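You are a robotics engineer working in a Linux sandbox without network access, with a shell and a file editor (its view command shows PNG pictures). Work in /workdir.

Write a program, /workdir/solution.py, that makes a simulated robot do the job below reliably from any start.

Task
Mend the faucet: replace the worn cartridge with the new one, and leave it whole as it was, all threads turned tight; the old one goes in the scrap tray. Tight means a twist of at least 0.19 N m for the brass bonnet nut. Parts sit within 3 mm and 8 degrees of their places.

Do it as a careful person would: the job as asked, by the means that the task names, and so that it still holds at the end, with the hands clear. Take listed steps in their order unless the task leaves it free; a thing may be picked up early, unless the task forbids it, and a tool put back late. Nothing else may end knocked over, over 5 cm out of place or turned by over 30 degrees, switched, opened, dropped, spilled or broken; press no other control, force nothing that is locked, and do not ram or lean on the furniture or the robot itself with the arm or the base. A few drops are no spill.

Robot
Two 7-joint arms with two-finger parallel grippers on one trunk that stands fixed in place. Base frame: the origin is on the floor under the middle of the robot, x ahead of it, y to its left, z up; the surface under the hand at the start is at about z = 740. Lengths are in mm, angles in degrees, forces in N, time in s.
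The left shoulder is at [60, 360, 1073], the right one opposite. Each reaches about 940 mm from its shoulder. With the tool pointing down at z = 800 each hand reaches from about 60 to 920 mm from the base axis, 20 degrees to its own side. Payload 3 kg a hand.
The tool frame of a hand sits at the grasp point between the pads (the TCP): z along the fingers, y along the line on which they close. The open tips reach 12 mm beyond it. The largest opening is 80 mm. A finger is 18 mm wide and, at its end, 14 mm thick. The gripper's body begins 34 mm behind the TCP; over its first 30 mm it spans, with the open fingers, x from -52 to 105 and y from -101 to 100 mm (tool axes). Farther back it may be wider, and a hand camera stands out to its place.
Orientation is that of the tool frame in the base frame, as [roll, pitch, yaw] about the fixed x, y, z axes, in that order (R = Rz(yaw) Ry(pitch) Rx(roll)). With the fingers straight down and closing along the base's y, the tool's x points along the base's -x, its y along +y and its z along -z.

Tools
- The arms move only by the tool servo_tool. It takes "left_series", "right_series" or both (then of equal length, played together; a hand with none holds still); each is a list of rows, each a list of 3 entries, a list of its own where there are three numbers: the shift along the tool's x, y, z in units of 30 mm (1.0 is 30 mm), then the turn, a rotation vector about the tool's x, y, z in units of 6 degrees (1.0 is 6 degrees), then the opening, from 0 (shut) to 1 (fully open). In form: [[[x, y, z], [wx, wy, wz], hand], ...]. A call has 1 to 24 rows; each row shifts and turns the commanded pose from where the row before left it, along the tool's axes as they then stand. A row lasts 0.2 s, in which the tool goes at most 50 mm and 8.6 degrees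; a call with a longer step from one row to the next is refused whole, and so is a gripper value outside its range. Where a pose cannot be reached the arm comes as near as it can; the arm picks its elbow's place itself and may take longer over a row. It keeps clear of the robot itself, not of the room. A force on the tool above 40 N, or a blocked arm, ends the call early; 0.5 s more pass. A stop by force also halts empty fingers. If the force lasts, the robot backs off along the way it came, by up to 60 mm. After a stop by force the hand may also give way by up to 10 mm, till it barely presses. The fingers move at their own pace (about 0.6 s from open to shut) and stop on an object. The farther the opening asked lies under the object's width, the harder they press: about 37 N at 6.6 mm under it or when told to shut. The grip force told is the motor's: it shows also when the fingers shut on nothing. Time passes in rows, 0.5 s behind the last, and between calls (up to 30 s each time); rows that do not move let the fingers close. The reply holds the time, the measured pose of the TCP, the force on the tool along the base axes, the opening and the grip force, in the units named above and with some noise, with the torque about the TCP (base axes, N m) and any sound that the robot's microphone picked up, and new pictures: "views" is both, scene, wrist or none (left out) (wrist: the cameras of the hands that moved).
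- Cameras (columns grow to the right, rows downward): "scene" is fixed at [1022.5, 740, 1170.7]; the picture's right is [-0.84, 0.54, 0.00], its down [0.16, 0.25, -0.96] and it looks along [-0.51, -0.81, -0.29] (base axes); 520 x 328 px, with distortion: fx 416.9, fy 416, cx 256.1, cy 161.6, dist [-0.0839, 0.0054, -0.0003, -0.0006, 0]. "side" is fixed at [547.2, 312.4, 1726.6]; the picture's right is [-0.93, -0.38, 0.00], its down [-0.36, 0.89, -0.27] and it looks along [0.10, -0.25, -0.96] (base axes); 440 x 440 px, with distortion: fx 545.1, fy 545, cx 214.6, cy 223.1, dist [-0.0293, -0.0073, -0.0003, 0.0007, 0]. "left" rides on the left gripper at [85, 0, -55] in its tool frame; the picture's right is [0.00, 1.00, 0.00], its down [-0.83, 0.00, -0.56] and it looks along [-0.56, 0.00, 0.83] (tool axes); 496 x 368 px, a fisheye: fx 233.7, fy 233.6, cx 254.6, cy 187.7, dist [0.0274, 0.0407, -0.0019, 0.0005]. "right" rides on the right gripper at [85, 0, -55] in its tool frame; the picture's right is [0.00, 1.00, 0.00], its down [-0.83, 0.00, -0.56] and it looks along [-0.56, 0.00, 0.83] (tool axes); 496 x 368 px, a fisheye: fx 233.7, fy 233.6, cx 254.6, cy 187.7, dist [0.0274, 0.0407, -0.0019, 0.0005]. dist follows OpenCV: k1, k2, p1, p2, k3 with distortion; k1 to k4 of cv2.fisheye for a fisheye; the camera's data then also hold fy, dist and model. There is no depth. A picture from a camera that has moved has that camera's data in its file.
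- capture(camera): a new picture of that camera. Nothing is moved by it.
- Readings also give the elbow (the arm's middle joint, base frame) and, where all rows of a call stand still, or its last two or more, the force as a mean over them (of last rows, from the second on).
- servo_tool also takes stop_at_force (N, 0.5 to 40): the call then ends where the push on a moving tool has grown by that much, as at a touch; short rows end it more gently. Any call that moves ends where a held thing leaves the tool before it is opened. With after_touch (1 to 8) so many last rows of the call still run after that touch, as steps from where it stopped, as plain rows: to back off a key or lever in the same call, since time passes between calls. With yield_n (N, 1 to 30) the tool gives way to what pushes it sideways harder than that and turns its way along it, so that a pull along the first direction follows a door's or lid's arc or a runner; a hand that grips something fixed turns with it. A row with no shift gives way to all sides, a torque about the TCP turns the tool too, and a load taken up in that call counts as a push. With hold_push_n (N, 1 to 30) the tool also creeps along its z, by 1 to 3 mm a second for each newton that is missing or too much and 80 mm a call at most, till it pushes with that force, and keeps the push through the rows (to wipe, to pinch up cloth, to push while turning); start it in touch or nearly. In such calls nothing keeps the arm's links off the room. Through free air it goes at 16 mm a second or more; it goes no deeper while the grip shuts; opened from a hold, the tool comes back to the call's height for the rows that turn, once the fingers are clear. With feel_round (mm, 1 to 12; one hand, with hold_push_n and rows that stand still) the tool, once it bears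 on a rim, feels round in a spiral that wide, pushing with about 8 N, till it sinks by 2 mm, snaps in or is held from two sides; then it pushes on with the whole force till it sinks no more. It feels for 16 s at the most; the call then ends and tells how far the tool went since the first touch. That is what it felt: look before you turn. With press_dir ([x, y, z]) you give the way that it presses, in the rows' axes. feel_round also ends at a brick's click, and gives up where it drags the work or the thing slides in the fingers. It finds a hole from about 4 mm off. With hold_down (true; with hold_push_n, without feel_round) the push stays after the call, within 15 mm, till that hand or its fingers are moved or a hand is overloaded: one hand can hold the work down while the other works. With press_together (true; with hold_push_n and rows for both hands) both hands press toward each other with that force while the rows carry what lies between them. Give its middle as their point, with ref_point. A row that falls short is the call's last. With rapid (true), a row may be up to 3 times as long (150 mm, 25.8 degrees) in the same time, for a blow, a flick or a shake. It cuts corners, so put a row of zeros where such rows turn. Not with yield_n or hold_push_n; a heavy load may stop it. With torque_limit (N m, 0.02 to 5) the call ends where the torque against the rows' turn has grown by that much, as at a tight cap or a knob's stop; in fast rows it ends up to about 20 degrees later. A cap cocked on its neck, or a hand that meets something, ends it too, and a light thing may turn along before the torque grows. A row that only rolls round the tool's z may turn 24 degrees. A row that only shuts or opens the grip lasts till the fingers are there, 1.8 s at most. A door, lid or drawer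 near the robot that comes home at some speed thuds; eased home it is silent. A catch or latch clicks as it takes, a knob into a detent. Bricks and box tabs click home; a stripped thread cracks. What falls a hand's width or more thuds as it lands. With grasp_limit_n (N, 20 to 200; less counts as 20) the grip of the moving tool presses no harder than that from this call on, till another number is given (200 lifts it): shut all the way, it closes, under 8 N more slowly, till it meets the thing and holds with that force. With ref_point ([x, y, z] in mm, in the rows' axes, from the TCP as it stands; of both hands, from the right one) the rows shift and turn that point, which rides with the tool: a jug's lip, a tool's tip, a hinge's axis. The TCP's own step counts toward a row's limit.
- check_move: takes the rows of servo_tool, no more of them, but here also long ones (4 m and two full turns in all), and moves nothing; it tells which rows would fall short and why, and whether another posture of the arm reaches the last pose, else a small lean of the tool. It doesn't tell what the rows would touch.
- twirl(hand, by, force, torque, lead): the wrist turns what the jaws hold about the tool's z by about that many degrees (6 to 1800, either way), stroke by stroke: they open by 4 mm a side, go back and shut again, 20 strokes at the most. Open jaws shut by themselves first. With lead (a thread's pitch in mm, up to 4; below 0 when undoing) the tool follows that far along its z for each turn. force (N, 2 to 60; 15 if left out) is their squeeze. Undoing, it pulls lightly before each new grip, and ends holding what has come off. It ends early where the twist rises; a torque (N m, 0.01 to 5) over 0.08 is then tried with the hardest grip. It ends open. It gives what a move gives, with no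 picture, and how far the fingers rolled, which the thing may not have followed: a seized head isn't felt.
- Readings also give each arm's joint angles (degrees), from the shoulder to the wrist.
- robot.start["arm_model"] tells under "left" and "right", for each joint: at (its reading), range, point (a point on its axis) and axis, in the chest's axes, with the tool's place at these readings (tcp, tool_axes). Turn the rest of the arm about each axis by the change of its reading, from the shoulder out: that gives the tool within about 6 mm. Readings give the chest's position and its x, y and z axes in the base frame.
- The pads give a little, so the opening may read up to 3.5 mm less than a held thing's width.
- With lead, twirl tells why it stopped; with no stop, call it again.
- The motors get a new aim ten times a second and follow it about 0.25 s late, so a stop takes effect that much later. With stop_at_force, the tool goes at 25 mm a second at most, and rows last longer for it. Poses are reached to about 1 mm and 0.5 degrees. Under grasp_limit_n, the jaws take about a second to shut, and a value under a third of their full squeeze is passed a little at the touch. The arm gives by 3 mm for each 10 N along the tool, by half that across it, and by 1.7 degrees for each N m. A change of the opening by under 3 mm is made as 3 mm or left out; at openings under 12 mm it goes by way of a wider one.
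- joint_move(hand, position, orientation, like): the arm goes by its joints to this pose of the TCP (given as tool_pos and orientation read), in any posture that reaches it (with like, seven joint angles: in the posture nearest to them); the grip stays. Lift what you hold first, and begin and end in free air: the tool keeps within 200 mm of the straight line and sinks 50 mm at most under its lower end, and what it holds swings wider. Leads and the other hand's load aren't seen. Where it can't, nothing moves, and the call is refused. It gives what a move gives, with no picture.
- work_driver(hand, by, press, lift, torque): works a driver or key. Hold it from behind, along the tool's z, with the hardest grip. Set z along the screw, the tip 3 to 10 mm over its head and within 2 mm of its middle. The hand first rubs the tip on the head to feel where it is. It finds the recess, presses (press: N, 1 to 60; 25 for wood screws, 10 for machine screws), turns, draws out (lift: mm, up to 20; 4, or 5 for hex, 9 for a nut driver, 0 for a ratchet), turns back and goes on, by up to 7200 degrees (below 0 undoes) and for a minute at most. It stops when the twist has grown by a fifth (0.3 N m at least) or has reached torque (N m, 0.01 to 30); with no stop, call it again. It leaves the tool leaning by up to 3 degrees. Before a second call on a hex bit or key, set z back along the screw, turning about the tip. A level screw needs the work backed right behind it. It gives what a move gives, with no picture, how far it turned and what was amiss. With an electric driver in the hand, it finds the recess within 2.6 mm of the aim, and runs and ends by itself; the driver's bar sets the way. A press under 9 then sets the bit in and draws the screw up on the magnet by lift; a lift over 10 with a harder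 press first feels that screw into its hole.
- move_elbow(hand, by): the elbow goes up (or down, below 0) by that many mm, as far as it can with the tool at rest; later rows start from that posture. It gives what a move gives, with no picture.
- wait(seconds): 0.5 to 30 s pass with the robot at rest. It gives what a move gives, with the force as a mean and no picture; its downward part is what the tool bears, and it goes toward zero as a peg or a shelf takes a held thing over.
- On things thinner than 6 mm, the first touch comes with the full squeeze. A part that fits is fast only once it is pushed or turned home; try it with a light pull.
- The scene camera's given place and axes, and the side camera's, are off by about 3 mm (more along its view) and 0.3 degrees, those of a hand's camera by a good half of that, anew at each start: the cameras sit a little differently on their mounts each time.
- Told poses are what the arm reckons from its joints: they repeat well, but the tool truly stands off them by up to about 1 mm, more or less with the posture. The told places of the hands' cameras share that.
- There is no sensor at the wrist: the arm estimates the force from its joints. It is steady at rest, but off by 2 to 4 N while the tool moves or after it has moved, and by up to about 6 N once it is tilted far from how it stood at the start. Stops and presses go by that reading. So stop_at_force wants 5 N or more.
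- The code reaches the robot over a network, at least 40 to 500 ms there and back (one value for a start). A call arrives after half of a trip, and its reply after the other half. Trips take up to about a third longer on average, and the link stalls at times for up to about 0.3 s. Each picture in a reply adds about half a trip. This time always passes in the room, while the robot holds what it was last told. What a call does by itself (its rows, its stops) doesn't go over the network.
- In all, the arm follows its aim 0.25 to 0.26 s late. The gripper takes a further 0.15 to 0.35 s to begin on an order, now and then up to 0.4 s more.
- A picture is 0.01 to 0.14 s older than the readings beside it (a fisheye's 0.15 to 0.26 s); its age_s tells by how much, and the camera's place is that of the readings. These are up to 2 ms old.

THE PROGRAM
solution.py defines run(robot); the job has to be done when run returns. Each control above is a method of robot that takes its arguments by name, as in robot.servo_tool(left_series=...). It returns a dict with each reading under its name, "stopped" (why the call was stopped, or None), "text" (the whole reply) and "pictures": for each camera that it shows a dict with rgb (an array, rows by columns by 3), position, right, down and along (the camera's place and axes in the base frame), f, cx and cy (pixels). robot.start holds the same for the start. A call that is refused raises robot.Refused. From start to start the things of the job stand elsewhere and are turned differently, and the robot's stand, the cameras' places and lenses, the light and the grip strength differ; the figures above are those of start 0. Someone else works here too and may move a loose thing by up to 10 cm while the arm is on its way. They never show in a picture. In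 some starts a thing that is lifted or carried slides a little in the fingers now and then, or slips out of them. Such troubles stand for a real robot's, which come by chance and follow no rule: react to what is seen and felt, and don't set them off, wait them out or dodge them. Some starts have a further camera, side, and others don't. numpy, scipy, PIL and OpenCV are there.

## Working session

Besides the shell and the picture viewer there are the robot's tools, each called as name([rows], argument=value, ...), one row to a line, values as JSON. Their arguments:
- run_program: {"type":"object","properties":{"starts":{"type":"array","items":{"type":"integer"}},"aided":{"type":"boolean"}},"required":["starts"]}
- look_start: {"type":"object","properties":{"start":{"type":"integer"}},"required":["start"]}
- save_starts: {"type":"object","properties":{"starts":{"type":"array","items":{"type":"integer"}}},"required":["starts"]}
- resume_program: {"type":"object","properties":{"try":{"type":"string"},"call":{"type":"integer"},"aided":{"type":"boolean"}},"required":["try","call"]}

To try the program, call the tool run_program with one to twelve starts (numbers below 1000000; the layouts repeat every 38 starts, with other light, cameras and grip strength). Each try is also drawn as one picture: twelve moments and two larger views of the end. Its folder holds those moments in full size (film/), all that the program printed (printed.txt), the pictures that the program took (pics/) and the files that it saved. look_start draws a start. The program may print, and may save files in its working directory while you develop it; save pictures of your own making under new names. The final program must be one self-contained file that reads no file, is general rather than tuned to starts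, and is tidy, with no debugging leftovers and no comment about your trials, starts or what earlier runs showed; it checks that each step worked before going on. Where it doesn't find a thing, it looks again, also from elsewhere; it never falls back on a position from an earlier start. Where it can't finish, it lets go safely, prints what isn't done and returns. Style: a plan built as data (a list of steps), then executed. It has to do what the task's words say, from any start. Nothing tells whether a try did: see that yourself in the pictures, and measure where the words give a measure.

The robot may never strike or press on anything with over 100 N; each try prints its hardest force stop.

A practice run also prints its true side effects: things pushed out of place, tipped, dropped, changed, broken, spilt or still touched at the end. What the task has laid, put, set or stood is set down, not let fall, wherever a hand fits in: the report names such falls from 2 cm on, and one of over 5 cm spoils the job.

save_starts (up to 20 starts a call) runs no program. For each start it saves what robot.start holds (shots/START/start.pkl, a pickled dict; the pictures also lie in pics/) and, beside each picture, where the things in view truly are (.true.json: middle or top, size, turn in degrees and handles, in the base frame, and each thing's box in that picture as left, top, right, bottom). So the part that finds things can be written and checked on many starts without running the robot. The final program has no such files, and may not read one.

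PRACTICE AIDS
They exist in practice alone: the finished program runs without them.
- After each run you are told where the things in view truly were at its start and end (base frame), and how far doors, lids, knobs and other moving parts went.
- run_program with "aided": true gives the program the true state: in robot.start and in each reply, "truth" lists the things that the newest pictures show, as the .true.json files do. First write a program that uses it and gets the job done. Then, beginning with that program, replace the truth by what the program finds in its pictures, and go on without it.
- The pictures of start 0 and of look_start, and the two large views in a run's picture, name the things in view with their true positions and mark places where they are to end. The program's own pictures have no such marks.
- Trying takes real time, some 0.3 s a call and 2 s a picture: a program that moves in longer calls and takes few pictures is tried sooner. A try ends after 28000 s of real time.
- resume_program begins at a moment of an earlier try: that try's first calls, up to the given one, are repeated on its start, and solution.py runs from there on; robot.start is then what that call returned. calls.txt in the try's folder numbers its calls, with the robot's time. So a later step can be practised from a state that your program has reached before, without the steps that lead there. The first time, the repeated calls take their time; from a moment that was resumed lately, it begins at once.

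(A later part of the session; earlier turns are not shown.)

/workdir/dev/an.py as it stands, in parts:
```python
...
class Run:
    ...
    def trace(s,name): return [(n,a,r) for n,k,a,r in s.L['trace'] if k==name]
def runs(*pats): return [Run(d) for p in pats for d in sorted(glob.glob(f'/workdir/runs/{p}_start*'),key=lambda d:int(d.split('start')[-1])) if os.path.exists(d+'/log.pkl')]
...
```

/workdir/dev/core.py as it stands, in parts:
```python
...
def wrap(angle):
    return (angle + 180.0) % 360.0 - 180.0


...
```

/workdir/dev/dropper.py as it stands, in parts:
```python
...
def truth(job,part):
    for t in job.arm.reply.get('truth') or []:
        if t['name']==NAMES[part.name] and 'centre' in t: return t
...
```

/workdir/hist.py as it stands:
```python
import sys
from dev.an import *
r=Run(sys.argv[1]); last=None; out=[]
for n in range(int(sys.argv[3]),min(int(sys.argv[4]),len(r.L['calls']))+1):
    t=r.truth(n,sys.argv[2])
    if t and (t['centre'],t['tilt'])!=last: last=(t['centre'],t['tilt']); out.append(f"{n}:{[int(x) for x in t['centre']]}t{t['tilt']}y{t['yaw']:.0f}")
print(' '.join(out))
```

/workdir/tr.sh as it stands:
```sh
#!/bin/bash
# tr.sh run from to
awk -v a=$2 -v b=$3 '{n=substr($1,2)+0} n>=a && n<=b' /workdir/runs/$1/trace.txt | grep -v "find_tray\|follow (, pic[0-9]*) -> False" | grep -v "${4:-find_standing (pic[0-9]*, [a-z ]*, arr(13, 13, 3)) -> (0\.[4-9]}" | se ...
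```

run_program(starts=[67,68,70,71,72,73,74,75,40,69,63,58], aided=true)

```text
start 67: the program ran to its end; ended at 676 s after 330 calls; force stops 0; side effects: none; picture: runs/051_start67/film.png
truly, at the start (base frame, mm): new cartridge middle [551.0, 30.0, 777.0], turned 151.0 degrees; faucet lever middle [679.0, -70.0, 879.0], turned -135.0 degrees; chrome dome middle [654.0, -95.0, 834.0], turned -135.0 degrees; scrap tray top [695.0, 69.0, 744.0], turned -163.0 degrees; scrap tray middle [695.0, 69.0, 752.0], turned -163.0 degrees; blue liner tile middle [781.0, 215.0, 748.0], turned -45.0 degrees; green tile middle [800.0, 285.0, 745.0], turned -135.0 degrees; patterned tile middle [856.0, 229.0, 745.0], turned 45.0 degrees; blue liner tile middle [876.0, 119.0, 748.0], turned -45.0 degrees
truly, at the end (base frame, mm): new cartridge middle [656.0, -97.0, 839.0], turned -135.0 degrees; faucet lever middle [679.0, -71.0, 879.0], turned -135.0 degrees; chrome dome middle [654.0, -95.0, 834.0], turned -135.0 degrees; worn cartridge middle [698.0, 68.0, 781.0], turned -159.0 degrees; scrap tray top [695.0, 69.0, 744.0], turned -163.0 degrees; scrap tray middle [695.0, 69.0, 752.0], turned -163.0 degrees; faucet leaflet middle [903.0, -206.0, 873.0], turned -150.0 degrees; blue liner tile middle [876.0, 119.0, 748.0], turned -45.0 degrees
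[330] The faucet is mended.

start 68: the program ran to its end; ended at 562 s after 324 calls; force stops 0; side effects: none; picture: runs/051_start68/film.png
truly, at the start (base frame, mm): new cartridge middle [547.0, -119.0, 777.0], turned 130.0 degrees; faucet lever middle [644.0, -35.0, 879.0], turned -135.0 degrees; chrome dome middle [619.0, -60.0, 834.0], turned -135.0 degrees; scrap tray top [656.0, 81.0, 744.0], turned -110.0 degrees; faucet leaflet middle [805.0, -169.0, 873.0], turned -132.0 degrees; blue liner tile middle [745.0, 250.0, 748.0], turned -45.0 degrees; green tile middle [764.0, 320.0, 745.0], turned -135.0 degrees; scrap tray middle [656.0, 81.0, 752.0], turned -110.0 degrees; patterned tile middle [820.0, 264.0, 745.0], turned 45.0 degrees; green tile middle [820.0, 376.0, 745.0], turned -135.0 degrees
truly, at the end (base frame, mm): new cartridge middle [620.0, -61.0, 839.0], turned -135.0 degrees; faucet lever middle [644.0, -35.0, 879.0], turned -135.0 degrees; chrome dome middle [619.0, -60.0, 834.0], turned -135.0 degrees; worn cartridge middle [656.0, 79.0, 781.0], turned 180.0 degrees; scrap tray top [656.0, 81.0, 744.0], turned -110.0 degrees; faucet leaflet middle [805.0, -169.0, 873.0], turned -132.0 degrees; scrap tray middle [656.0, 81.0, 752.0], turned -110.0 degrees; blue liner tile middle [841.0, 155.0, 748.0], turned -45.0 degrees
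[324] The faucet is mended.

start 70: the program ran to its end; ended at 636 s after 340 calls; force stops 0; side effects: none; picture: runs/051_start70/film.png
truly, at the start (base frame, mm): new cartridge middle [567.0, -198.0, 777.0], turned -175.0 degrees; faucet lever middle [679.0, -70.0, 879.0], turned -135.0 degrees; chrome dome middle [654.0, -95.0, 834.0], turned -135.0 degrees; scrap tray top [638.0, 77.0, 744.0], turned -153.0 degrees; scrap tray middle [638.0, 77.0, 752.0], turned -153.0 degrees; blue liner tile middle [781.0, 215.0, 748.0], turned -45.0 degrees
truly, at the end (base frame, mm): new cartridge middle [656.0, -97.0, 839.0], turned -135.0 degrees; faucet lever middle [680.0, -70.0, 879.0], turned -135.0 degrees; chrome dome middle [654.0, -95.0, 834.0], turned -135.0 degrees; worn cartridge middle [640.0, 76.0, 781.0], turned -100.0 degrees; scrap tray top [638.0, 77.0, 744.0], turned -153.0 degrees; scrap tray middle [638.0, 77.0, 752.0], turned -153.0 degrees; faucet leaflet middle [908.0, -211.0, 873.0], turned -136.0 degrees; blue liner tile middle [876.0, 120.0, 748.0], turned -45.0 degrees
[340] The faucet is mended.

start 71: the program ran to its end; ended at 530 s after 315 calls; force stops 0; side effects: none; picture: runs/051_start71/film.png
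truly, at the start (base frame, mm): new cartridge middle [663.0, 117.0, 777.0], turned -134.0 degrees; faucet lever middle [644.0, -35.0, 879.0], turned -135.0 degrees; chrome dome middle [619.0, -60.0, 834.0], turned -135.0 degrees; scrap tray top [525.0, 69.0, 744.0], turned -130.0 degrees; blue liner tile middle [745.0, 250.0, 748.0], turned -45.0 degrees; green tile middle [764.0, 320.0, 745.0], turned -135.0 degrees; scrap tray middle [525.0, 69.0, 752.0], turned -130.0 degrees; patterned tile middle [820.0, 264.0, 745.0], turned 45.0 degrees; blue liner tile middle [841.0, 155.0, 748.0], turned -45.0 degrees; green tile middle [820.0, 376.0, 745.0], turned -135.0 degrees; long white tile middle [894.0, 190.0, 745.0], turned -45.0 degrees; patterned tile middle [876.0, 320.0, 745.0], turned -135.0 degrees; long white tile middle [950.0, 246.0, 745.0], turned -45.0 degrees
truly, at the end (base frame, mm): new cartridge middle [620.0, -61.0, 839.0], turned -135.0 degrees; faucet lever middle [644.0, -35.0, 879.0], turned -135.0 degrees; chrome dome middle [619.0, -60.0, 834.0], turned -135.0 degrees; worn cartridge middle [530.0, 70.0, 781.0], turned -100.0 degrees; scrap tray top [525.0, 69.0, 744.0], turned -130.0 degrees; scrap tray middle [525.0, 69.0, 752.0], turned -130.0 degrees; faucet leaflet middle [915.0, -224.0, 873.0], turned -137.0 degrees; blue liner tile middle [841.0, 155.0, 748.0], turned -45.0 degrees
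[315] The faucet is mended.

start 72: the program ran to its end; ended at 520 s after 308 calls; force stops 0; side effects: none; picture: runs/051_start72/film.png
truly, at the start (base frame, mm): new cartridge middle [531.0, -91.0, 777.0], turned 21.0 degrees; faucet lever middle [714.0, -106.0, 879.0], turned -135.0 degrees; chrome dome middle [689.0, -131.0, 834.0], turned -135.0 degrees; scrap tray top [688.0, 74.0, 744.0], turned -142.0 degrees; scrap tray middle [688.0, 74.0, 752.0], turned -142.0 degrees; blue liner tile middle [816.0, 180.0, 748.0], turned -45.0 degrees; faucet leaflet middle [924.0, -241.0, 873.0], turned -121.0 degrees
truly, at the end (base frame, mm): new cartridge middle [691.0, -132.0, 839.0], turned -135.0 degrees; faucet lever middle [714.0, -106.0, 879.0], turned -135.0 degrees; chrome dome middle [689.0, -131.0, 834.0], turned -136.0 degrees; worn cartridge middle [690.0, 74.0, 781.0], turned -100.0 degrees; scrap tray top [688.0, 74.0, 744.0], turned -142.0 degrees; faucet leaflet middle [924.0, -241.0, 873.0], turned -121.0 degrees; scrap tray middle [688.0, 74.0, 752.0], turned -142.0 degrees; blue liner tile middle [911.0, 84.0, 748.0], turned -45.0 degrees
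[308] The faucet is mended.

start 73: the program ran to its end; ended at 655 s after 368 calls; force stops 0; side effects: none; picture: runs/051_start73/film.png
truly, at the start (base frame, mm): new cartridge middle [589.0, -109.0, 777.0], turned 14.0 degrees; faucet lever middle [714.0, -106.0, 879.0], turned -135.0 degrees; chrome dome middle [689.0, -131.0, 834.0], turned -135.0 degrees; scrap tray top [702.0, 52.0, 744.0], turned -159.0 degrees; scrap tray middle [702.0, 52.0, 752.0], turned -159.0 degrees; blue liner tile middle [816.0, 180.0, 748.0], turned -45.0 degrees; green tile middle [835.0, 250.0, 745.0], turned -135.0 degrees
truly, at the end (base frame, mm): new cartridge middle [691.0, -132.0, 839.0], turned -135.0 degrees; faucet lever middle [715.0, -106.0, 879.0], turned -135.0 degrees; chrome dome middle [689.0, -131.0, 834.0], turned -135.0 degrees; worn cartridge middle [704.0, 49.0, 781.0], turned -120.0 degrees; scrap tray top [702.0, 52.0, 744.0], turned -159.0 degrees; scrap tray middle [702.0, 52.0, 752.0], turned -159.0 degrees; faucet leaflet middle [956.0, -273.0, 873.0], turned -125.0 degrees; blue liner tile middle [911.0, 84.0, 748.0], turned -45.0 degrees
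[163] While trying to push in the new cartridge: the arm was stopped (stopped in row 5 (right hand): the held thing left the tool; the commanded pose is now the measured one).
[368] The faucet is mended.

start 74: the program ran to its end; ended at 581 s after 310 calls; force stops 0; side effects: none; picture: runs/051_start74/film.png
truly, at the start (base frame, mm): new cartridge middle [611.0, -190.0, 777.0], turned 151.0 degrees; faucet lever middle [679.0, -70.0, 879.0], turned -135.0 degrees; chrome dome middle [654.0, -95.0, 834.0], turned -135.0 degrees; scrap tray top [573.0, 11.0, 744.0], turned 163.0 degrees; scrap tray middle [573.0, 11.0, 752.0], turned 163.0 degrees; blue liner tile middle [781.0, 215.0, 748.0], turned -45.0 degrees; green tile middle [800.0, 285.0, 745.0], turned -135.0 degrees; patterned tile middle [856.0, 229.0, 745.0], turned 45.0 degrees; blue liner tile middle [876.0, 119.0, 748.0], turned -45.0 degrees; green tile middle [856.0, 341.0, 745.0], turned -135.0 degrees
truly, at the end (base frame, mm): new cartridge middle [656.0, -97.0, 839.0], turned -135.0 degrees; faucet lever middle [679.0, -71.0, 879.0], turned -135.0 degrees; chrome dome middle [654.0, -95.0, 834.0], turned -135.0 degrees; worn cartridge middle [574.0, 9.0, 781.0], turned -100.0 degrees; scrap tray top [573.0, 11.0, 744.0], turned 163.0 degrees; scrap tray middle [573.0, 11.0, 752.0], turned 163.0 degrees; faucet leaflet middle [907.0, -200.0, 873.0], turned -151.0 degrees; blue liner tile middle [876.0, 119.0, 748.0], turned -45.0 degrees
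[310] The faucet is mended.

start 75: the program ran to its end; ended at 679 s after 333 calls; force stops 1, the hardest at 40 N; side effects: none; picture: runs/051_start75/film.png
truly, at the start (base frame, mm): new cartridge middle [537.0, -32.0, 777.0], turned -64.0 degrees; faucet lever middle [644.0, -35.0, 879.0], turned -135.0 degrees; chrome dome middle [619.0, -60.0, 834.0], turned -135.0 degrees; scrap tray top [615.0, 92.0, 744.0], turned -165.0 degrees; scrap tray middle [615.0, 92.0, 752.0], turned -165.0 degrees
truly, at the end (base frame, mm): new cartridge middle [621.0, -61.0, 839.0], turned -135.0 degrees; faucet lever middle [644.0, -35.0, 879.0], turned -135.0 degrees; chrome dome middle [619.0, -60.0, 834.0], turned -134.0 degrees; worn cartridge middle [619.0, 91.0, 781.0], turned -100.0 degrees; scrap tray top [615.0, 92.0, 744.0], turned -165.0 degrees; scrap tray middle [615.0, 92.0, 752.0], turned -165.0 degrees; faucet leaflet middle [945.0, -178.0, 873.0], turned -131.0 degrees; blue liner tile middle [841.0, 155.0, 748.0], turned -45.0 degrees
[294] While trying to push the lever back on: the arm was stopped (stopped in row 5 (right hand): the held thing left the tool; the commanded pose is now the measured one).
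[333] The faucet is mended.

start 40: the program ran to its end; ended at 426 s after 220 calls; force stops 0; side effects: mixer nut on the floor; picture: runs/051_start40/film.png
truly, at the start (base frame, mm): new cartridge middle [619.0, -100.0, 777.0], turned -120.0 degrees; faucet lever middle [679.0, 71.0, 879.0], turned -135.0 degrees; chrome dome middle [654.0, 46.0, 834.0], turned -135.0 degrees; scrap tray top [669.0, 176.0, 744.0], turned 16.0 degrees; faucet leaflet middle [839.0, -80.0, 873.0], turned -133.0 degrees; scrap tray middle [669.0, 176.0, 752.0], turned 16.0 degrees
truly, at the end (base frame, mm): new cartridge middle [619.0, -100.0, 777.0], turned -120.0 degrees; limit ring middle [654.0, 46.0, 844.0], turned -135.0 degrees; faucet lever middle [507.0, 115.0, 760.0], turned -105.0 degrees; chrome dome middle [785.0, 261.0, 764.0], turned -165.0 degrees; worn cartridge middle [655.0, 45.0, 839.0], turned -135.0 degrees; scrap tray top [669.0, 176.0, 744.0], turned 16.0 degrees; faucet leaflet middle [839.0, -80.0, 873.0], turned -133.0 degrees
[104] While trying to unscrew the nut: the arm was stopped (stopped in row 3 (left hand): the held thing left the tool; the commanded pose is now the measured one).
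[127] While trying to unscrew the nut: the arm was stopped (stopped in row 6 (left hand): the held thing left the tool; the commanded pose is now the measured one).
[152] While trying to unscrew the nut: the arm was stopped (stopped in row 8 (left hand): the held thing left the tool; the commanded pose is now the measured one).
[219] While trying to unscrew the nut: the nut is not to be seen.
[220] Not done: unscrew the nut; take off the ring; put the worn cartridge in the tray; push in the new cartridge; put the ring back; put the nut back; tighten the nut; push the dome back on; push the lever

start 69: the program ran to its end; ended at 739 s after 352 calls; force stops 0; side effects: none; picture: runs/051_start69/film.png
truly, at the start (base frame, mm): new cartridge middle [683.0, 71.0, 777.0], turned 124.0 degrees; faucet lever middle [679.0, -70.0, 879.0], turned -135.0 degrees; chrome dome middle [654.0, -95.0, 834.0], turned -135.0 degrees; scrap tray top [798.0, 58.0, 744.0], turned -146.0 degrees
truly, at the end (base frame, mm): new cartridge middle [656.0, -97.0, 839.0], turned -135.0 degrees; faucet lever middle [679.0, -70.0, 879.0], turned -135.0 degrees; chrome dome middle [654.0, -95.0, 834.0], turned -135.0 degrees; worn cartridge middle [805.0, 62.0, 781.0], turned -170.0 degrees; scrap tray top [798.0, 58.0, 744.0], turned -146.0 degrees; faucet leaflet middle [917.0, -196.0, 873.0], turned -127.0 degrees; scrap tray middle [798.0, 58.0, 752.0], turned -146.0 degrees; blue liner tile middle [876.0, 119.0, 748.0], turned -45.0 degrees
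[352] The faucet is mended.

start 63: the program ran to its end; ended at 596 s after 374 calls; force stops 0; side effects: none; picture: runs/051_start63/film.png
truly, at the start (base frame, mm): new cartridge middle [515.0, 96.0, 777.0], turned 173.0 degrees; faucet lever middle [608.0, 0.0, 879.0], turned -135.0 degrees; chrome dome middle [583.0, -25.0, 834.0], turned -135.0 degrees; scrap tray top [657.0, 119.0, 744.0], turned -99.0 degrees; faucet leaflet middle [823.0, -156.0, 873.0], turned -140.0 degrees; scrap tray middle [657.0, 119.0, 752.0], turned -99.0 degrees; blue liner tile middle [710.0, 286.0, 748.0], turned -45.0 degrees; green tile middle [729.0, 356.0, 745.0], turned -135.0 degrees; patterned tile middle [785.0, 300.0, 745.0], turned 45.0 degrees; blue liner tile middle [805.0, 190.0, 748.0], turned -45.0 degrees
truly, at the end (base frame, mm): new cartridge middle [585.0, -27.0, 839.0], turned -135.0 degrees; faucet lever middle [609.0, 0.0, 879.0], turned -135.0 degrees; chrome dome middle [583.0, -25.0, 834.0], turned -135.0 degrees; worn cartridge middle [653.0, 133.0, 781.0], turned -130.0 degrees; scrap tray top [657.0, 119.0, 744.0], turned -99.0 degrees; scrap tray middle [657.0, 119.0, 752.0], turned -99.0 degrees; faucet leaflet middle [823.0, -156.0, 873.0], turned -140.0 degrees; blue liner tile middle [805.0, 190.0, 748.0], turned -45.0 degrees
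[374] The faucet is mended.

start 58: the program ran to its end; ended at 593 s after 329 calls; force stops 0; side effects: none; picture: runs/051_start58/film.png
truly, at the start (base frame, mm): new cartridge middle [750.0, 11.0, 777.0], turned 42.0 degrees; faucet lever middle [780.0, -70.0, 879.0], turned -90.0 degrees; chrome dome middle [780.0, -105.0, 834.0], turned -90.0 degrees; scrap tray top [638.0, 17.0, 744.0], turned -55.0 degrees; green tile middle [614.0, 267.0, 745.0], turned -90.0 degrees; blue liner tile middle [650.0, 204.0, 748.0], turned 0.0 degrees; patterned tile middle [693.0, 267.0, 745.0], turned 90.0 degrees; green tile middle [614.0, 346.0, 745.0], turned -90.0 degrees; patterned tile middle [693.0, 346.0, 745.0], turned -90.0 degrees; blue liner tile middle [785.0, 204.0, 748.0], turned 0.0 degrees; long white tile middle [798.0, 267.0, 745.0], turned 0.0 degrees; long white tile middle [798.0, 346.0, 745.0], turned 0.0 degrees; scrap tray middle [638.0, 17.0, 752.0], turned -55.0 degrees; mosaic grid middle [760.0, 522.0, 750.0], turned -90.0 degrees
truly, at the end (base frame, mm): new cartridge middle [782.0, -105.0, 839.0], turned -90.0 degrees; faucet lever middle [780.0, -70.0, 879.0], turned -90.0 degrees; chrome dome middle [780.0, -105.0, 834.0], turned -90.0 degrees; worn cartridge middle [640.0, 19.0, 781.0], turned -100.0 degrees; scrap tray top [638.0, 17.0, 744.0], turned -55.0 degrees; scrap tray middle [638.0, 17.0, 752.0], turned -55.0 degrees; faucet leaflet middle [1086.0, -11.0, 873.0], turned -85.0 degrees; blue liner tile middle [785.0, 204.0, 748.0], turned 0.0 degrees
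[329] The faucet is mended.
```

```bash
cd /workdir; ./tr.sh 051_start40 92 160 | cut -c1-220 | grep -v "find_standing\|mv1[45] "; python3 hist.py 051_start40 nut 95 165
```

```text
[92]    mv1 t166.8 [653.6, 46.2, 847.8] [179.9, 0.0, -17.8] F[0.2, -3.0, -0.4] Tz0.05 g47.8   
[93]    mv1 t167.8 [653.6, 46.2, 847.8] [179.9, 0.0, -17.8] F[0.6, -3.3, -2.6] Tz0.06 g47.8   []
[94]    mv16 t171.8 [654.3, 46.3, 848.8] [180.0, 0.0, -127.3] F[4.5, -1.4, -0.9] Tz-0.09 g47.8 {'tl': 1.0}  []
[95]    mv4 t173.4 [654.3, 46.3, 848.8] [180.0, 0.0, -127.3] F[8.5, -3.8, -10.3] Tz-0.06 g47.8   []
[96]    mv1 t174.4 [654.3, 46.3, 848.8] [180.0, 0.0, -127.3] F[4.6, -1.7, 0.7] Tz-0.07 g47.8   []
[96] > release ()
[97]    mv1 t175.6 [653.6, 46.2, 848.9] [180.0, 0.0, -127.8] F[0.9, 0.8, -0.1] Tz0.01 g63.8   
[98]    mv12 t178.8 [653.1, 45.7, 851.3] [-179.8, -0.1, -18.0] F[0.1, -1.1, 0.1] Tz-0.05 g63.8   
[99]    mv1 t179.9 [654.4, 46.0, 848.5] [179.6, 0.2, -17.5] F[0.6, 0.4, 1.7] Tz-0.03 g63.8   
[99] > grip (, nut)
[100]    mv1 t181.9 [653.9, 46.0, 848.3] [179.8, 0.2, -17.6] F[-1.1, -0.4, -0.4] Tz0.0 g49.0   
[101]    mv1 t182.9 [653.9, 46.0, 848.3] [179.8, 0.2, -17.6] F[-0.1, -1.1, -5.6] Tz0.0 g49.0   []
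[102]    mv16 t186.9 [654.0, 46.5, 849.4] [-179.9, 0.1, -127.6] F[1.4, -0.9, -2.3] Tz-0.08 g49.0 {'tl': 1.0}  []
[103]    mv4 t188.5 [654.0, 46.4, 854.5] [-179.8, 0.1, -127.8] F[-0.6, -1.2, -3.1] Tz-0.15 g49.0   []
[104]    mv3 t190.2 [653.7, 46.3, 934.7] [-179.9, 0.1, -127.8] F[-0.4, -2.7, 0.1] Tz-0.16 g36.0  STOP row 3 : the held thing left the tool; the commanded pose is now the measured one []
[104] PRINT While trying to unscrew the nut: the arm was stopped (row 3 : the held thing left the tool; the commanded pose is now the measured one).
[105]    mv1 t191.8 [653.7, 46.4, 934.6] [-179.9, 0.1, -127.8] F[-0.5, -2.6, 0.0] Tz-0.16 g80.0   
[105] > stand_up (, nut)
[105] > locate (, nut)
[106]    mv4 t193.4 [632.3, 6.5, 935.4] [-179.8, 0.0, -121.7] F[1.7, -2.0, 0.1] Tz-0.15 g80.0   
[113] find_lying ((pic107, pic109, pic111, pic113), nut) -> (0.50, Pose([654.08  46.07 837.49] tilt1 top>-71 x[ 1.   -0.01 -0.  ])) 3.5s
[113] STEP unscrew the nut
[113] > take (, nut)
[114]    mv17 t214.0 [653.8, 46.5, 935.3] [179.9, 0.3, 107.2] F[0.8, -2.1, -0.7] Tz0.04 g70.8   
[115]    move_elbow [271.9, 275.1, 1306.9] [17.6, 29.9, 11.8, 97.7, -7.2, 52.9, -40.9]
[116]    mv8 t217.5 [653.9, 45.8, 934.7] [-179.7, -0.2, -18.4] F[0.8, -1.3, 0.2] Tz-0.03 g70.8   
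[117]    mv3 t219.1 [654.4, 46.1, 854.4] [-179.9, 0.2, -17.6] F[-0.6, -2.2, -0.6] Tz0.02 g70.8   
[118]    mv1 t220.1 [654.0, 46.0, 849.5] [-179.9, 0.2, -17.6] F[0.8, -2.5, -1.5] Tz-0.08 g70.8   
[118] > grip (, nut)
[119]    mv1 t222.1 [654.0, 46.0, 849.0] [-179.9, 0.3, -17.9] F[0.9, -3.1, -1.4] Tz-0.1 g49.0   
[120]    mv1 t223.1 [654.0, 46.0, 849.0] [-179.9, 0.3, -17.9] F[1.2, -3.5, -3.7] Tz-0.1 g49.0   [(33.0, 837.0)]
[121]    mv16 t229.0 [654.4, 46.0, 850.6] [180.0, 0.3, -169.9] F[0.0, -2.4, -1.0] Tz-0.31 g49.0 {'tl': 1.0} STOP row 14 : torque [(32.0, 837.0)]
[122]    mv4 t230.7 [653.6, 45.7, 854.5] [-179.9, -0.1, -170.1] F[0.7, 0.0, -1.4] Tz-0.2 g49.0   [(32.0, 841.0)]
[123]    mv3 t232.1 [654.1, 46.1, 934.9] [180.0, -0.2, -170.0] F[1.8, -1.4, -2.8] Tz-0.13 g49.0   [(32.0, 922.0)]
[123] > set_down (, )
[123] best_pose (, nut, 28) -> ([533.62  10.   772.  ], -19.90, 0.00)
[124]    mv5 t234.1 [533.0, 10.6, 934.9] [179.8, 0.2, 159.9] F[0.4, -1.0, -1.8] Tz-0.1 g49.0   [(2.0, 922.0)]
[125] find_held (pic125, Hold(nut,[ -0.  -0. -32.],p0.0,y197.9), [533.   10.6 934.9]) -> (0.69, [ -0.05   0.23 -33.98], 0.18) 0.7s
[125] Hold(nut,[ -0.05   0.23 -33.98],p0.2,y197.9)
[126]    mv2 t236.8 [534.2, 10.5, 867.4] [-179.9, 0.1, 160.0] F[0.8, -1.7, -1.8] Tz-0.05 g49.0   [(2.0, 854.0)]
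[127]    mv23 t238.5 [533.6, 10.4, 846.4] [-179.9, 0.0, 160.0] F[-0.5, -2.6, 0.3] Tz0.09 g8.1 {'saf': 7} STOP row 6 : the held thing left the tool; the commanded pose is now the measured one [(-78.0, 
[127] PRINT While trying to unscrew the nut: the arm was stopped (row 6 : the held thing left the tool; the commanded pose is now the measured one).
[128]    mv1 t240.1 [533.7, 10.3, 846.6] [-179.9, 0.1, 160.0] F[-0.6, -2.6, 0.2] Tz0.09 g80.0   
[128] > stand_up (, nut)
[128] > locate (, nut)
[129]    mv3 t241.5 [533.1, 10.7, 935.2] [-179.9, 0.1, 160.0] F[-0.1, -0.2, -0.8] Tz-0.1 g80.0   
[130]    mv12 t244.7 [507.0, -25.6, 935.3] [-179.9, 0.1, -130.7] F[-0.1, -1.0, 0.4] Tz-0.1 g80.0   
[137] find_lying ((pic131, pic133, pic135, pic137), nut) -> (0.45, Pose([501.13   3.51 765.34] tilt91 top>-167 x[-0.03  0.06  1.  ])) 1.5s
[137] > tip (, nut, Pose([501.13   3.51 765.34] tilt91 top>-167 x[-0.03  0.06  1.  ]))
[138]    check_move None every row is in reach
[138] best_pose (, nut, 10) -> ([492.53   1.36 767.09], -162.00, -52.00) 0.6s
[138] lying_grasp (, nut, Pose([501.13   3.51 765.34] tilt91 top>-167 x[-0.03  0.06  1.  ])) -> (([492.53   1.36 767.09], -162.00, -52.00), Catch(nut,[4.06 0.61 8.04],up[-0.62 -0.09 -0.78],lean30,h33.
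[139]    mv8 t263.5 [492.8, 1.0, 934.9] [179.9, 0.0, 18.4] F[0.4, -1.4, -0.4] Tz-0.12 g67.9   
[140]    mv8 t265.9 [492.2, 1.6, 935.7] [-179.9, -52.0, 17.7] F[-1.4, -1.3, -2.1] Tz0.07 g67.9   
[141]    mv3 t267.3 [492.5, 1.4, 847.3] [180.0, -52.0, 17.8] F[-1.7, 0.5, -1.5] Tz-0.28 g67.9   
[142]    mv20 t272.1 [493.8, 1.7, 767.4] [-179.9, -51.9, 17.7] F[0.1, -0.9, -1.0] Tz0.04 g67.9 {'saf': 7}  
[143]    mv1 t274.0 [493.7, 1.9, 767.2] [-179.9, -51.8, 17.7] F[-0.3, -0.4, -0.4] Tz0.01 g48.7   
[143] > let_down ()
[144]    mv5 t275.8 [493.8, 2.0, 935.2] [-179.8, -51.8, 17.7] F[-0.1, -0.4, -3.3] Tz-0.13 g48.7   [(-75.0, 933.0)]
[145]    mv7 t278.1 [493.0, 1.5, 935.0] [179.8, -0.1, 18.0] F[-0.3, -1.5, -1.1] Tz-0.12 g48.7   [(10.0, 926.0)]
[146]    check_move None every row is in reach
[146] best_pose (, nut, 20) -> ([521.62 -14.   773.59], 40.00, 30.00)
[147]    mv24 t284.4 [518.9, -12.7, 934.7] [-179.9, 0.0, -162.7] F[0.9, -1.3, -1.1] Tz-0.1 g48.7   [(-171.0, 926.0)]
[148]    mv3 t285.9 [522.0, -13.7, 934.6] [180.0, 0.0, -140.3] F[1.0, -1.9, -2.5] Tz-0.09 g48.7   [(-148.0, 926.0)]
[149]    mv5 t287.7 [522.0, -14.4, 935.2] [180.0, 29.8, -140.0] F[-0.2, -1.4, -2.2] Tz0.05 g48.7   [(-146.0, 926.0)]
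[151]    mv2 t289.8 [521.9, -14.4, 867.0] [-180.0, 30.4, -140.0] F[0.2, -1.9, -2.6] Tz-0.03 g48.7   [(-146.0, 858.0)]
[152]    mv22 t292.0 [522.2, -13.8, 838.0] [179.6, 30.0, -140.1] F[-0.5, -0.3, 1.7] Tz0.05 g38.0 {'saf': 7} STOP row 8 : the held thing left the tool; the commanded pose is now the measured one [(-20.
[152] PRINT While trying to unscrew the nut: the arm was stopped (row 8 : the held thing left the tool; the commanded pose is now the measured one).
[153]    mv1 t293.9 [522.3, -13.8, 838.3] [179.7, 29.9, -140.1] F[0.2, -1.4, 0.9] Tz0.12 g80.0   ['heard: thud, thud, thud, thud']
[153] > stand_up (, nut)
[153] > locate (, nut)
[154]    mv3 t295.3 [521.7, -14.1, 935.4] [179.7, 29.8, -140.1] F[0.9, -1.8, -0.1] Tz-0.03 g80.0   
[155]    mv5 t297.1 [522.2, -14.1, 935.2] [-179.8, -0.2, -140.2] F[-0.1, -2.0, 0.2] Tz-0.15 g80.0   
[156]    mv4 t298.8 [494.4, -48.2, 934.7] [180.0, 0.0, -133.3] F[1.3, -1.3, -1.0] Tz-0.13 g80.0   
107:[654, 46, 837]t0y33 122:[653, 46, 841]t0y32 123:[654, 46, 922]t0y32 124:[533, 11, 922]t0y2 125:[533, 11, 921]t0y2 126:[534, 11, 854]t0y2 127:[502, 4, 765]t90y-78 143:[502, 5, 765]t90y-75 144:[502, 5, 933]t90y-75 145:[496, 3, 926]t39y10 146:[496, 3, 927]t39y10 147:[516, -14, 926]t39y-171 148:[519, -16, 926]t39y-148 149:[523, -13, 926]t9y-146 151:[523, -14, 858]t8y-146 152:[382, -82, 549]t108y-20 153:[940, 1110, 34]t101y-4 154:[1265, 1112, 25]t90y-2 155:[1616, 1103, 25]t90y-1 156:[1850, 1097, 25]t90y179
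```

```bash
cd /workdir; cat > summ.py <<'E'
import sys,re
from dev.an import *
for r in runs(*sys.argv[1:]):
    tr=open(r.d+'/trace.txt').read(); steps=[(int(n),w) for n,w in re.findall(r'\[(\d+)\] STEP (.*)',tr)]+[(len(r.L['calls']),'')]
    per=' '.join(str(b[0]-a[0]) for a,b in zip(steps,steps[1:])); side=r.L.get('side','?')
    cnt={k:tr.count(v) for k,v in dict(feel='feel_round',down='> set_down',loc='> locate',moved=') -> True',firm="'stop_at_force': 35",ref='REFUSED',lim='its limit',thud='thud',yaw='> read_yaw').items()}
    cnt['down']-=5; cnt['yaw']-=1
    tight=[i for i,(n,w) in enumerate(steps) if w.startswith('tighten')]; nut=''
    if tight and 'bench' in r.L:
        a,b=steps[tight[-1]][0],steps[tight[-1]+1][0]; ts=[r.truth(n,'nut') for n in range(a,b+1)]; ts=[t for t in ts if t]
        tw=[c[2][side+'_torque'][2] for c in r.L['calls'][a:b] if side+'_torque' in c[2]]
        nut=f"nut z{ts[-1]['centre'][2]:.0f} y{wrap(ts[-1]['yaw']+180-r.L['bench']['faucet'].yaw):.0f}" if ts else ''; nut+=f' T{np.array(tw[-6:])}'
    held=[float(x) for x in re.findall(r'find_held .*-> \(([\d.]+)',tr)]
    print(f'{r.name[4:]:10}{side[0]} {per:42}',{k:v for k,v in cnt.items() if v},nut,'held',min(held,default=0))
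E
python3 summ.py 051
```

```text
start40   l 26 18 17 52 107                            {'down': -2, 'loc': 3, 'thud': 4, 'yaw': -1}  held 0.46
start58   r 26 18 17 51 17 17 56 19 17 49 20 20 2      {'down': 1, 'yaw': 1} nut z833 y3 T[ 0.33  0.35  0.32  0.43 -0.01 -0.03] held 0.43
start63   l 26 18 17 51 17 17 28 19 17 122 20 20 2     {} nut z833 y1 T[ 0.47  0.53  0.55  0.58  0.26 -0.01] held 0.43
start67   r 26 18 17 52 17 19 28 22 17 72 20 20 2      {'feel': 1} nut z833 y-1 T[0.34 0.36 0.41 0.8  0.12 0.01] held 0.41
start68   r 26 18 17 52 17 17 28 19 17 71 20 20 2      {} nut z833 y-1 T[0.38 0.38 0.49 0.65 0.04 0.03] held 0.45
start69   l 26 18 17 51 17 21 28 21 17 86 20 28 2      {'feel': 1, 'moved': 2, 'yaw': 1} nut z833 y6 T[0.18 0.56 0.51 0.56 0.27 0.11] held 0.44
start70   r 26 18 17 52 17 17 28 19 17 87 20 20 2      {} nut z833 y-4 T[0.47 0.43 0.43 0.82 0.25 0.05] held 0.45
start71   r 26 18 17 52 17 17 29 19 17 61 20 20 2      {} nut z833 y-5 T[0.52 0.54 0.53 0.56 0.24 0.05] held 0.4
start72   r 26 16 17 51 17 17 29 19 17 57 20 20 2      {} nut z833 y0 T[ 0.13 -0.03  0.69  0.81 -0.11 -0.04] held 0.39
start73   r 26 16 17 51 17 17 65 27 19 17 54 20 20 2   {'loc': 2, 'thud': 1, 'yaw': 1} nut z833 y-1 T[ 0.15  0.08  0.48  1.1  -0.11 -0.17] held 0.44
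start74   r 26 16 17 52 17 17 29 19 17 58 20 20 2      {} nut z833 y9 T[ 0.38  0.3   0.37  0.72 -0.01 -0.05] held 0.43
start75   r 26 16 17 52 17 17 28 19 18 54 20 20 27 2   {'loc': 1, 'lim': 1, 'yaw': 1} nut z833 y-8 T[ 0.16  0.38  0.38  0.34 -0.26 -0.1 ] held 0.38
```

```bash
cd /workdir; ls; ls dev; wc -l dev/core.py; cat solution.py
```

```text
__pycache__
cal0.npy
cam.py
crops.py
dev
e1.py
hist.py
layouts.py
lib.py
mont.py
pics
runs
shots
solution.py
start0
summ.py
t1.py
t10.py
t11.py
t12.py
t13.py
t14.py
t15.py
t16.py
t17.py
t18.py
t19.py
t2.py
t20.py
t21.py
t22.py
t23.py
t24.py
t25.py
t26.py
t27.py
t28.py
t29.py
t3.py
t30.py
t31.py
t32.py
t33.py
t34.py
t35.py
t36.py
t37.py
t38.py
t39.py
t4.py
t40.py
t5.py
t6.py
t7.py
t8.py
t9.py
tools_dump.py
tr.sh
view
__pycache__
an.py
base.py
core.py
core_v1.py
core_v2.py
core_v3.py
core_v4.py
core_v5.py
core_v6.py
data.py
dropper.py
ed.py
fall.py
plan.py
stub_drop.py
stub_full.py
wrap.py
1522 dev/core.py
import sys; sys.path.insert(0,'/workdir/dev')
import wrap as W
def run(robot): W.run(robot)
```

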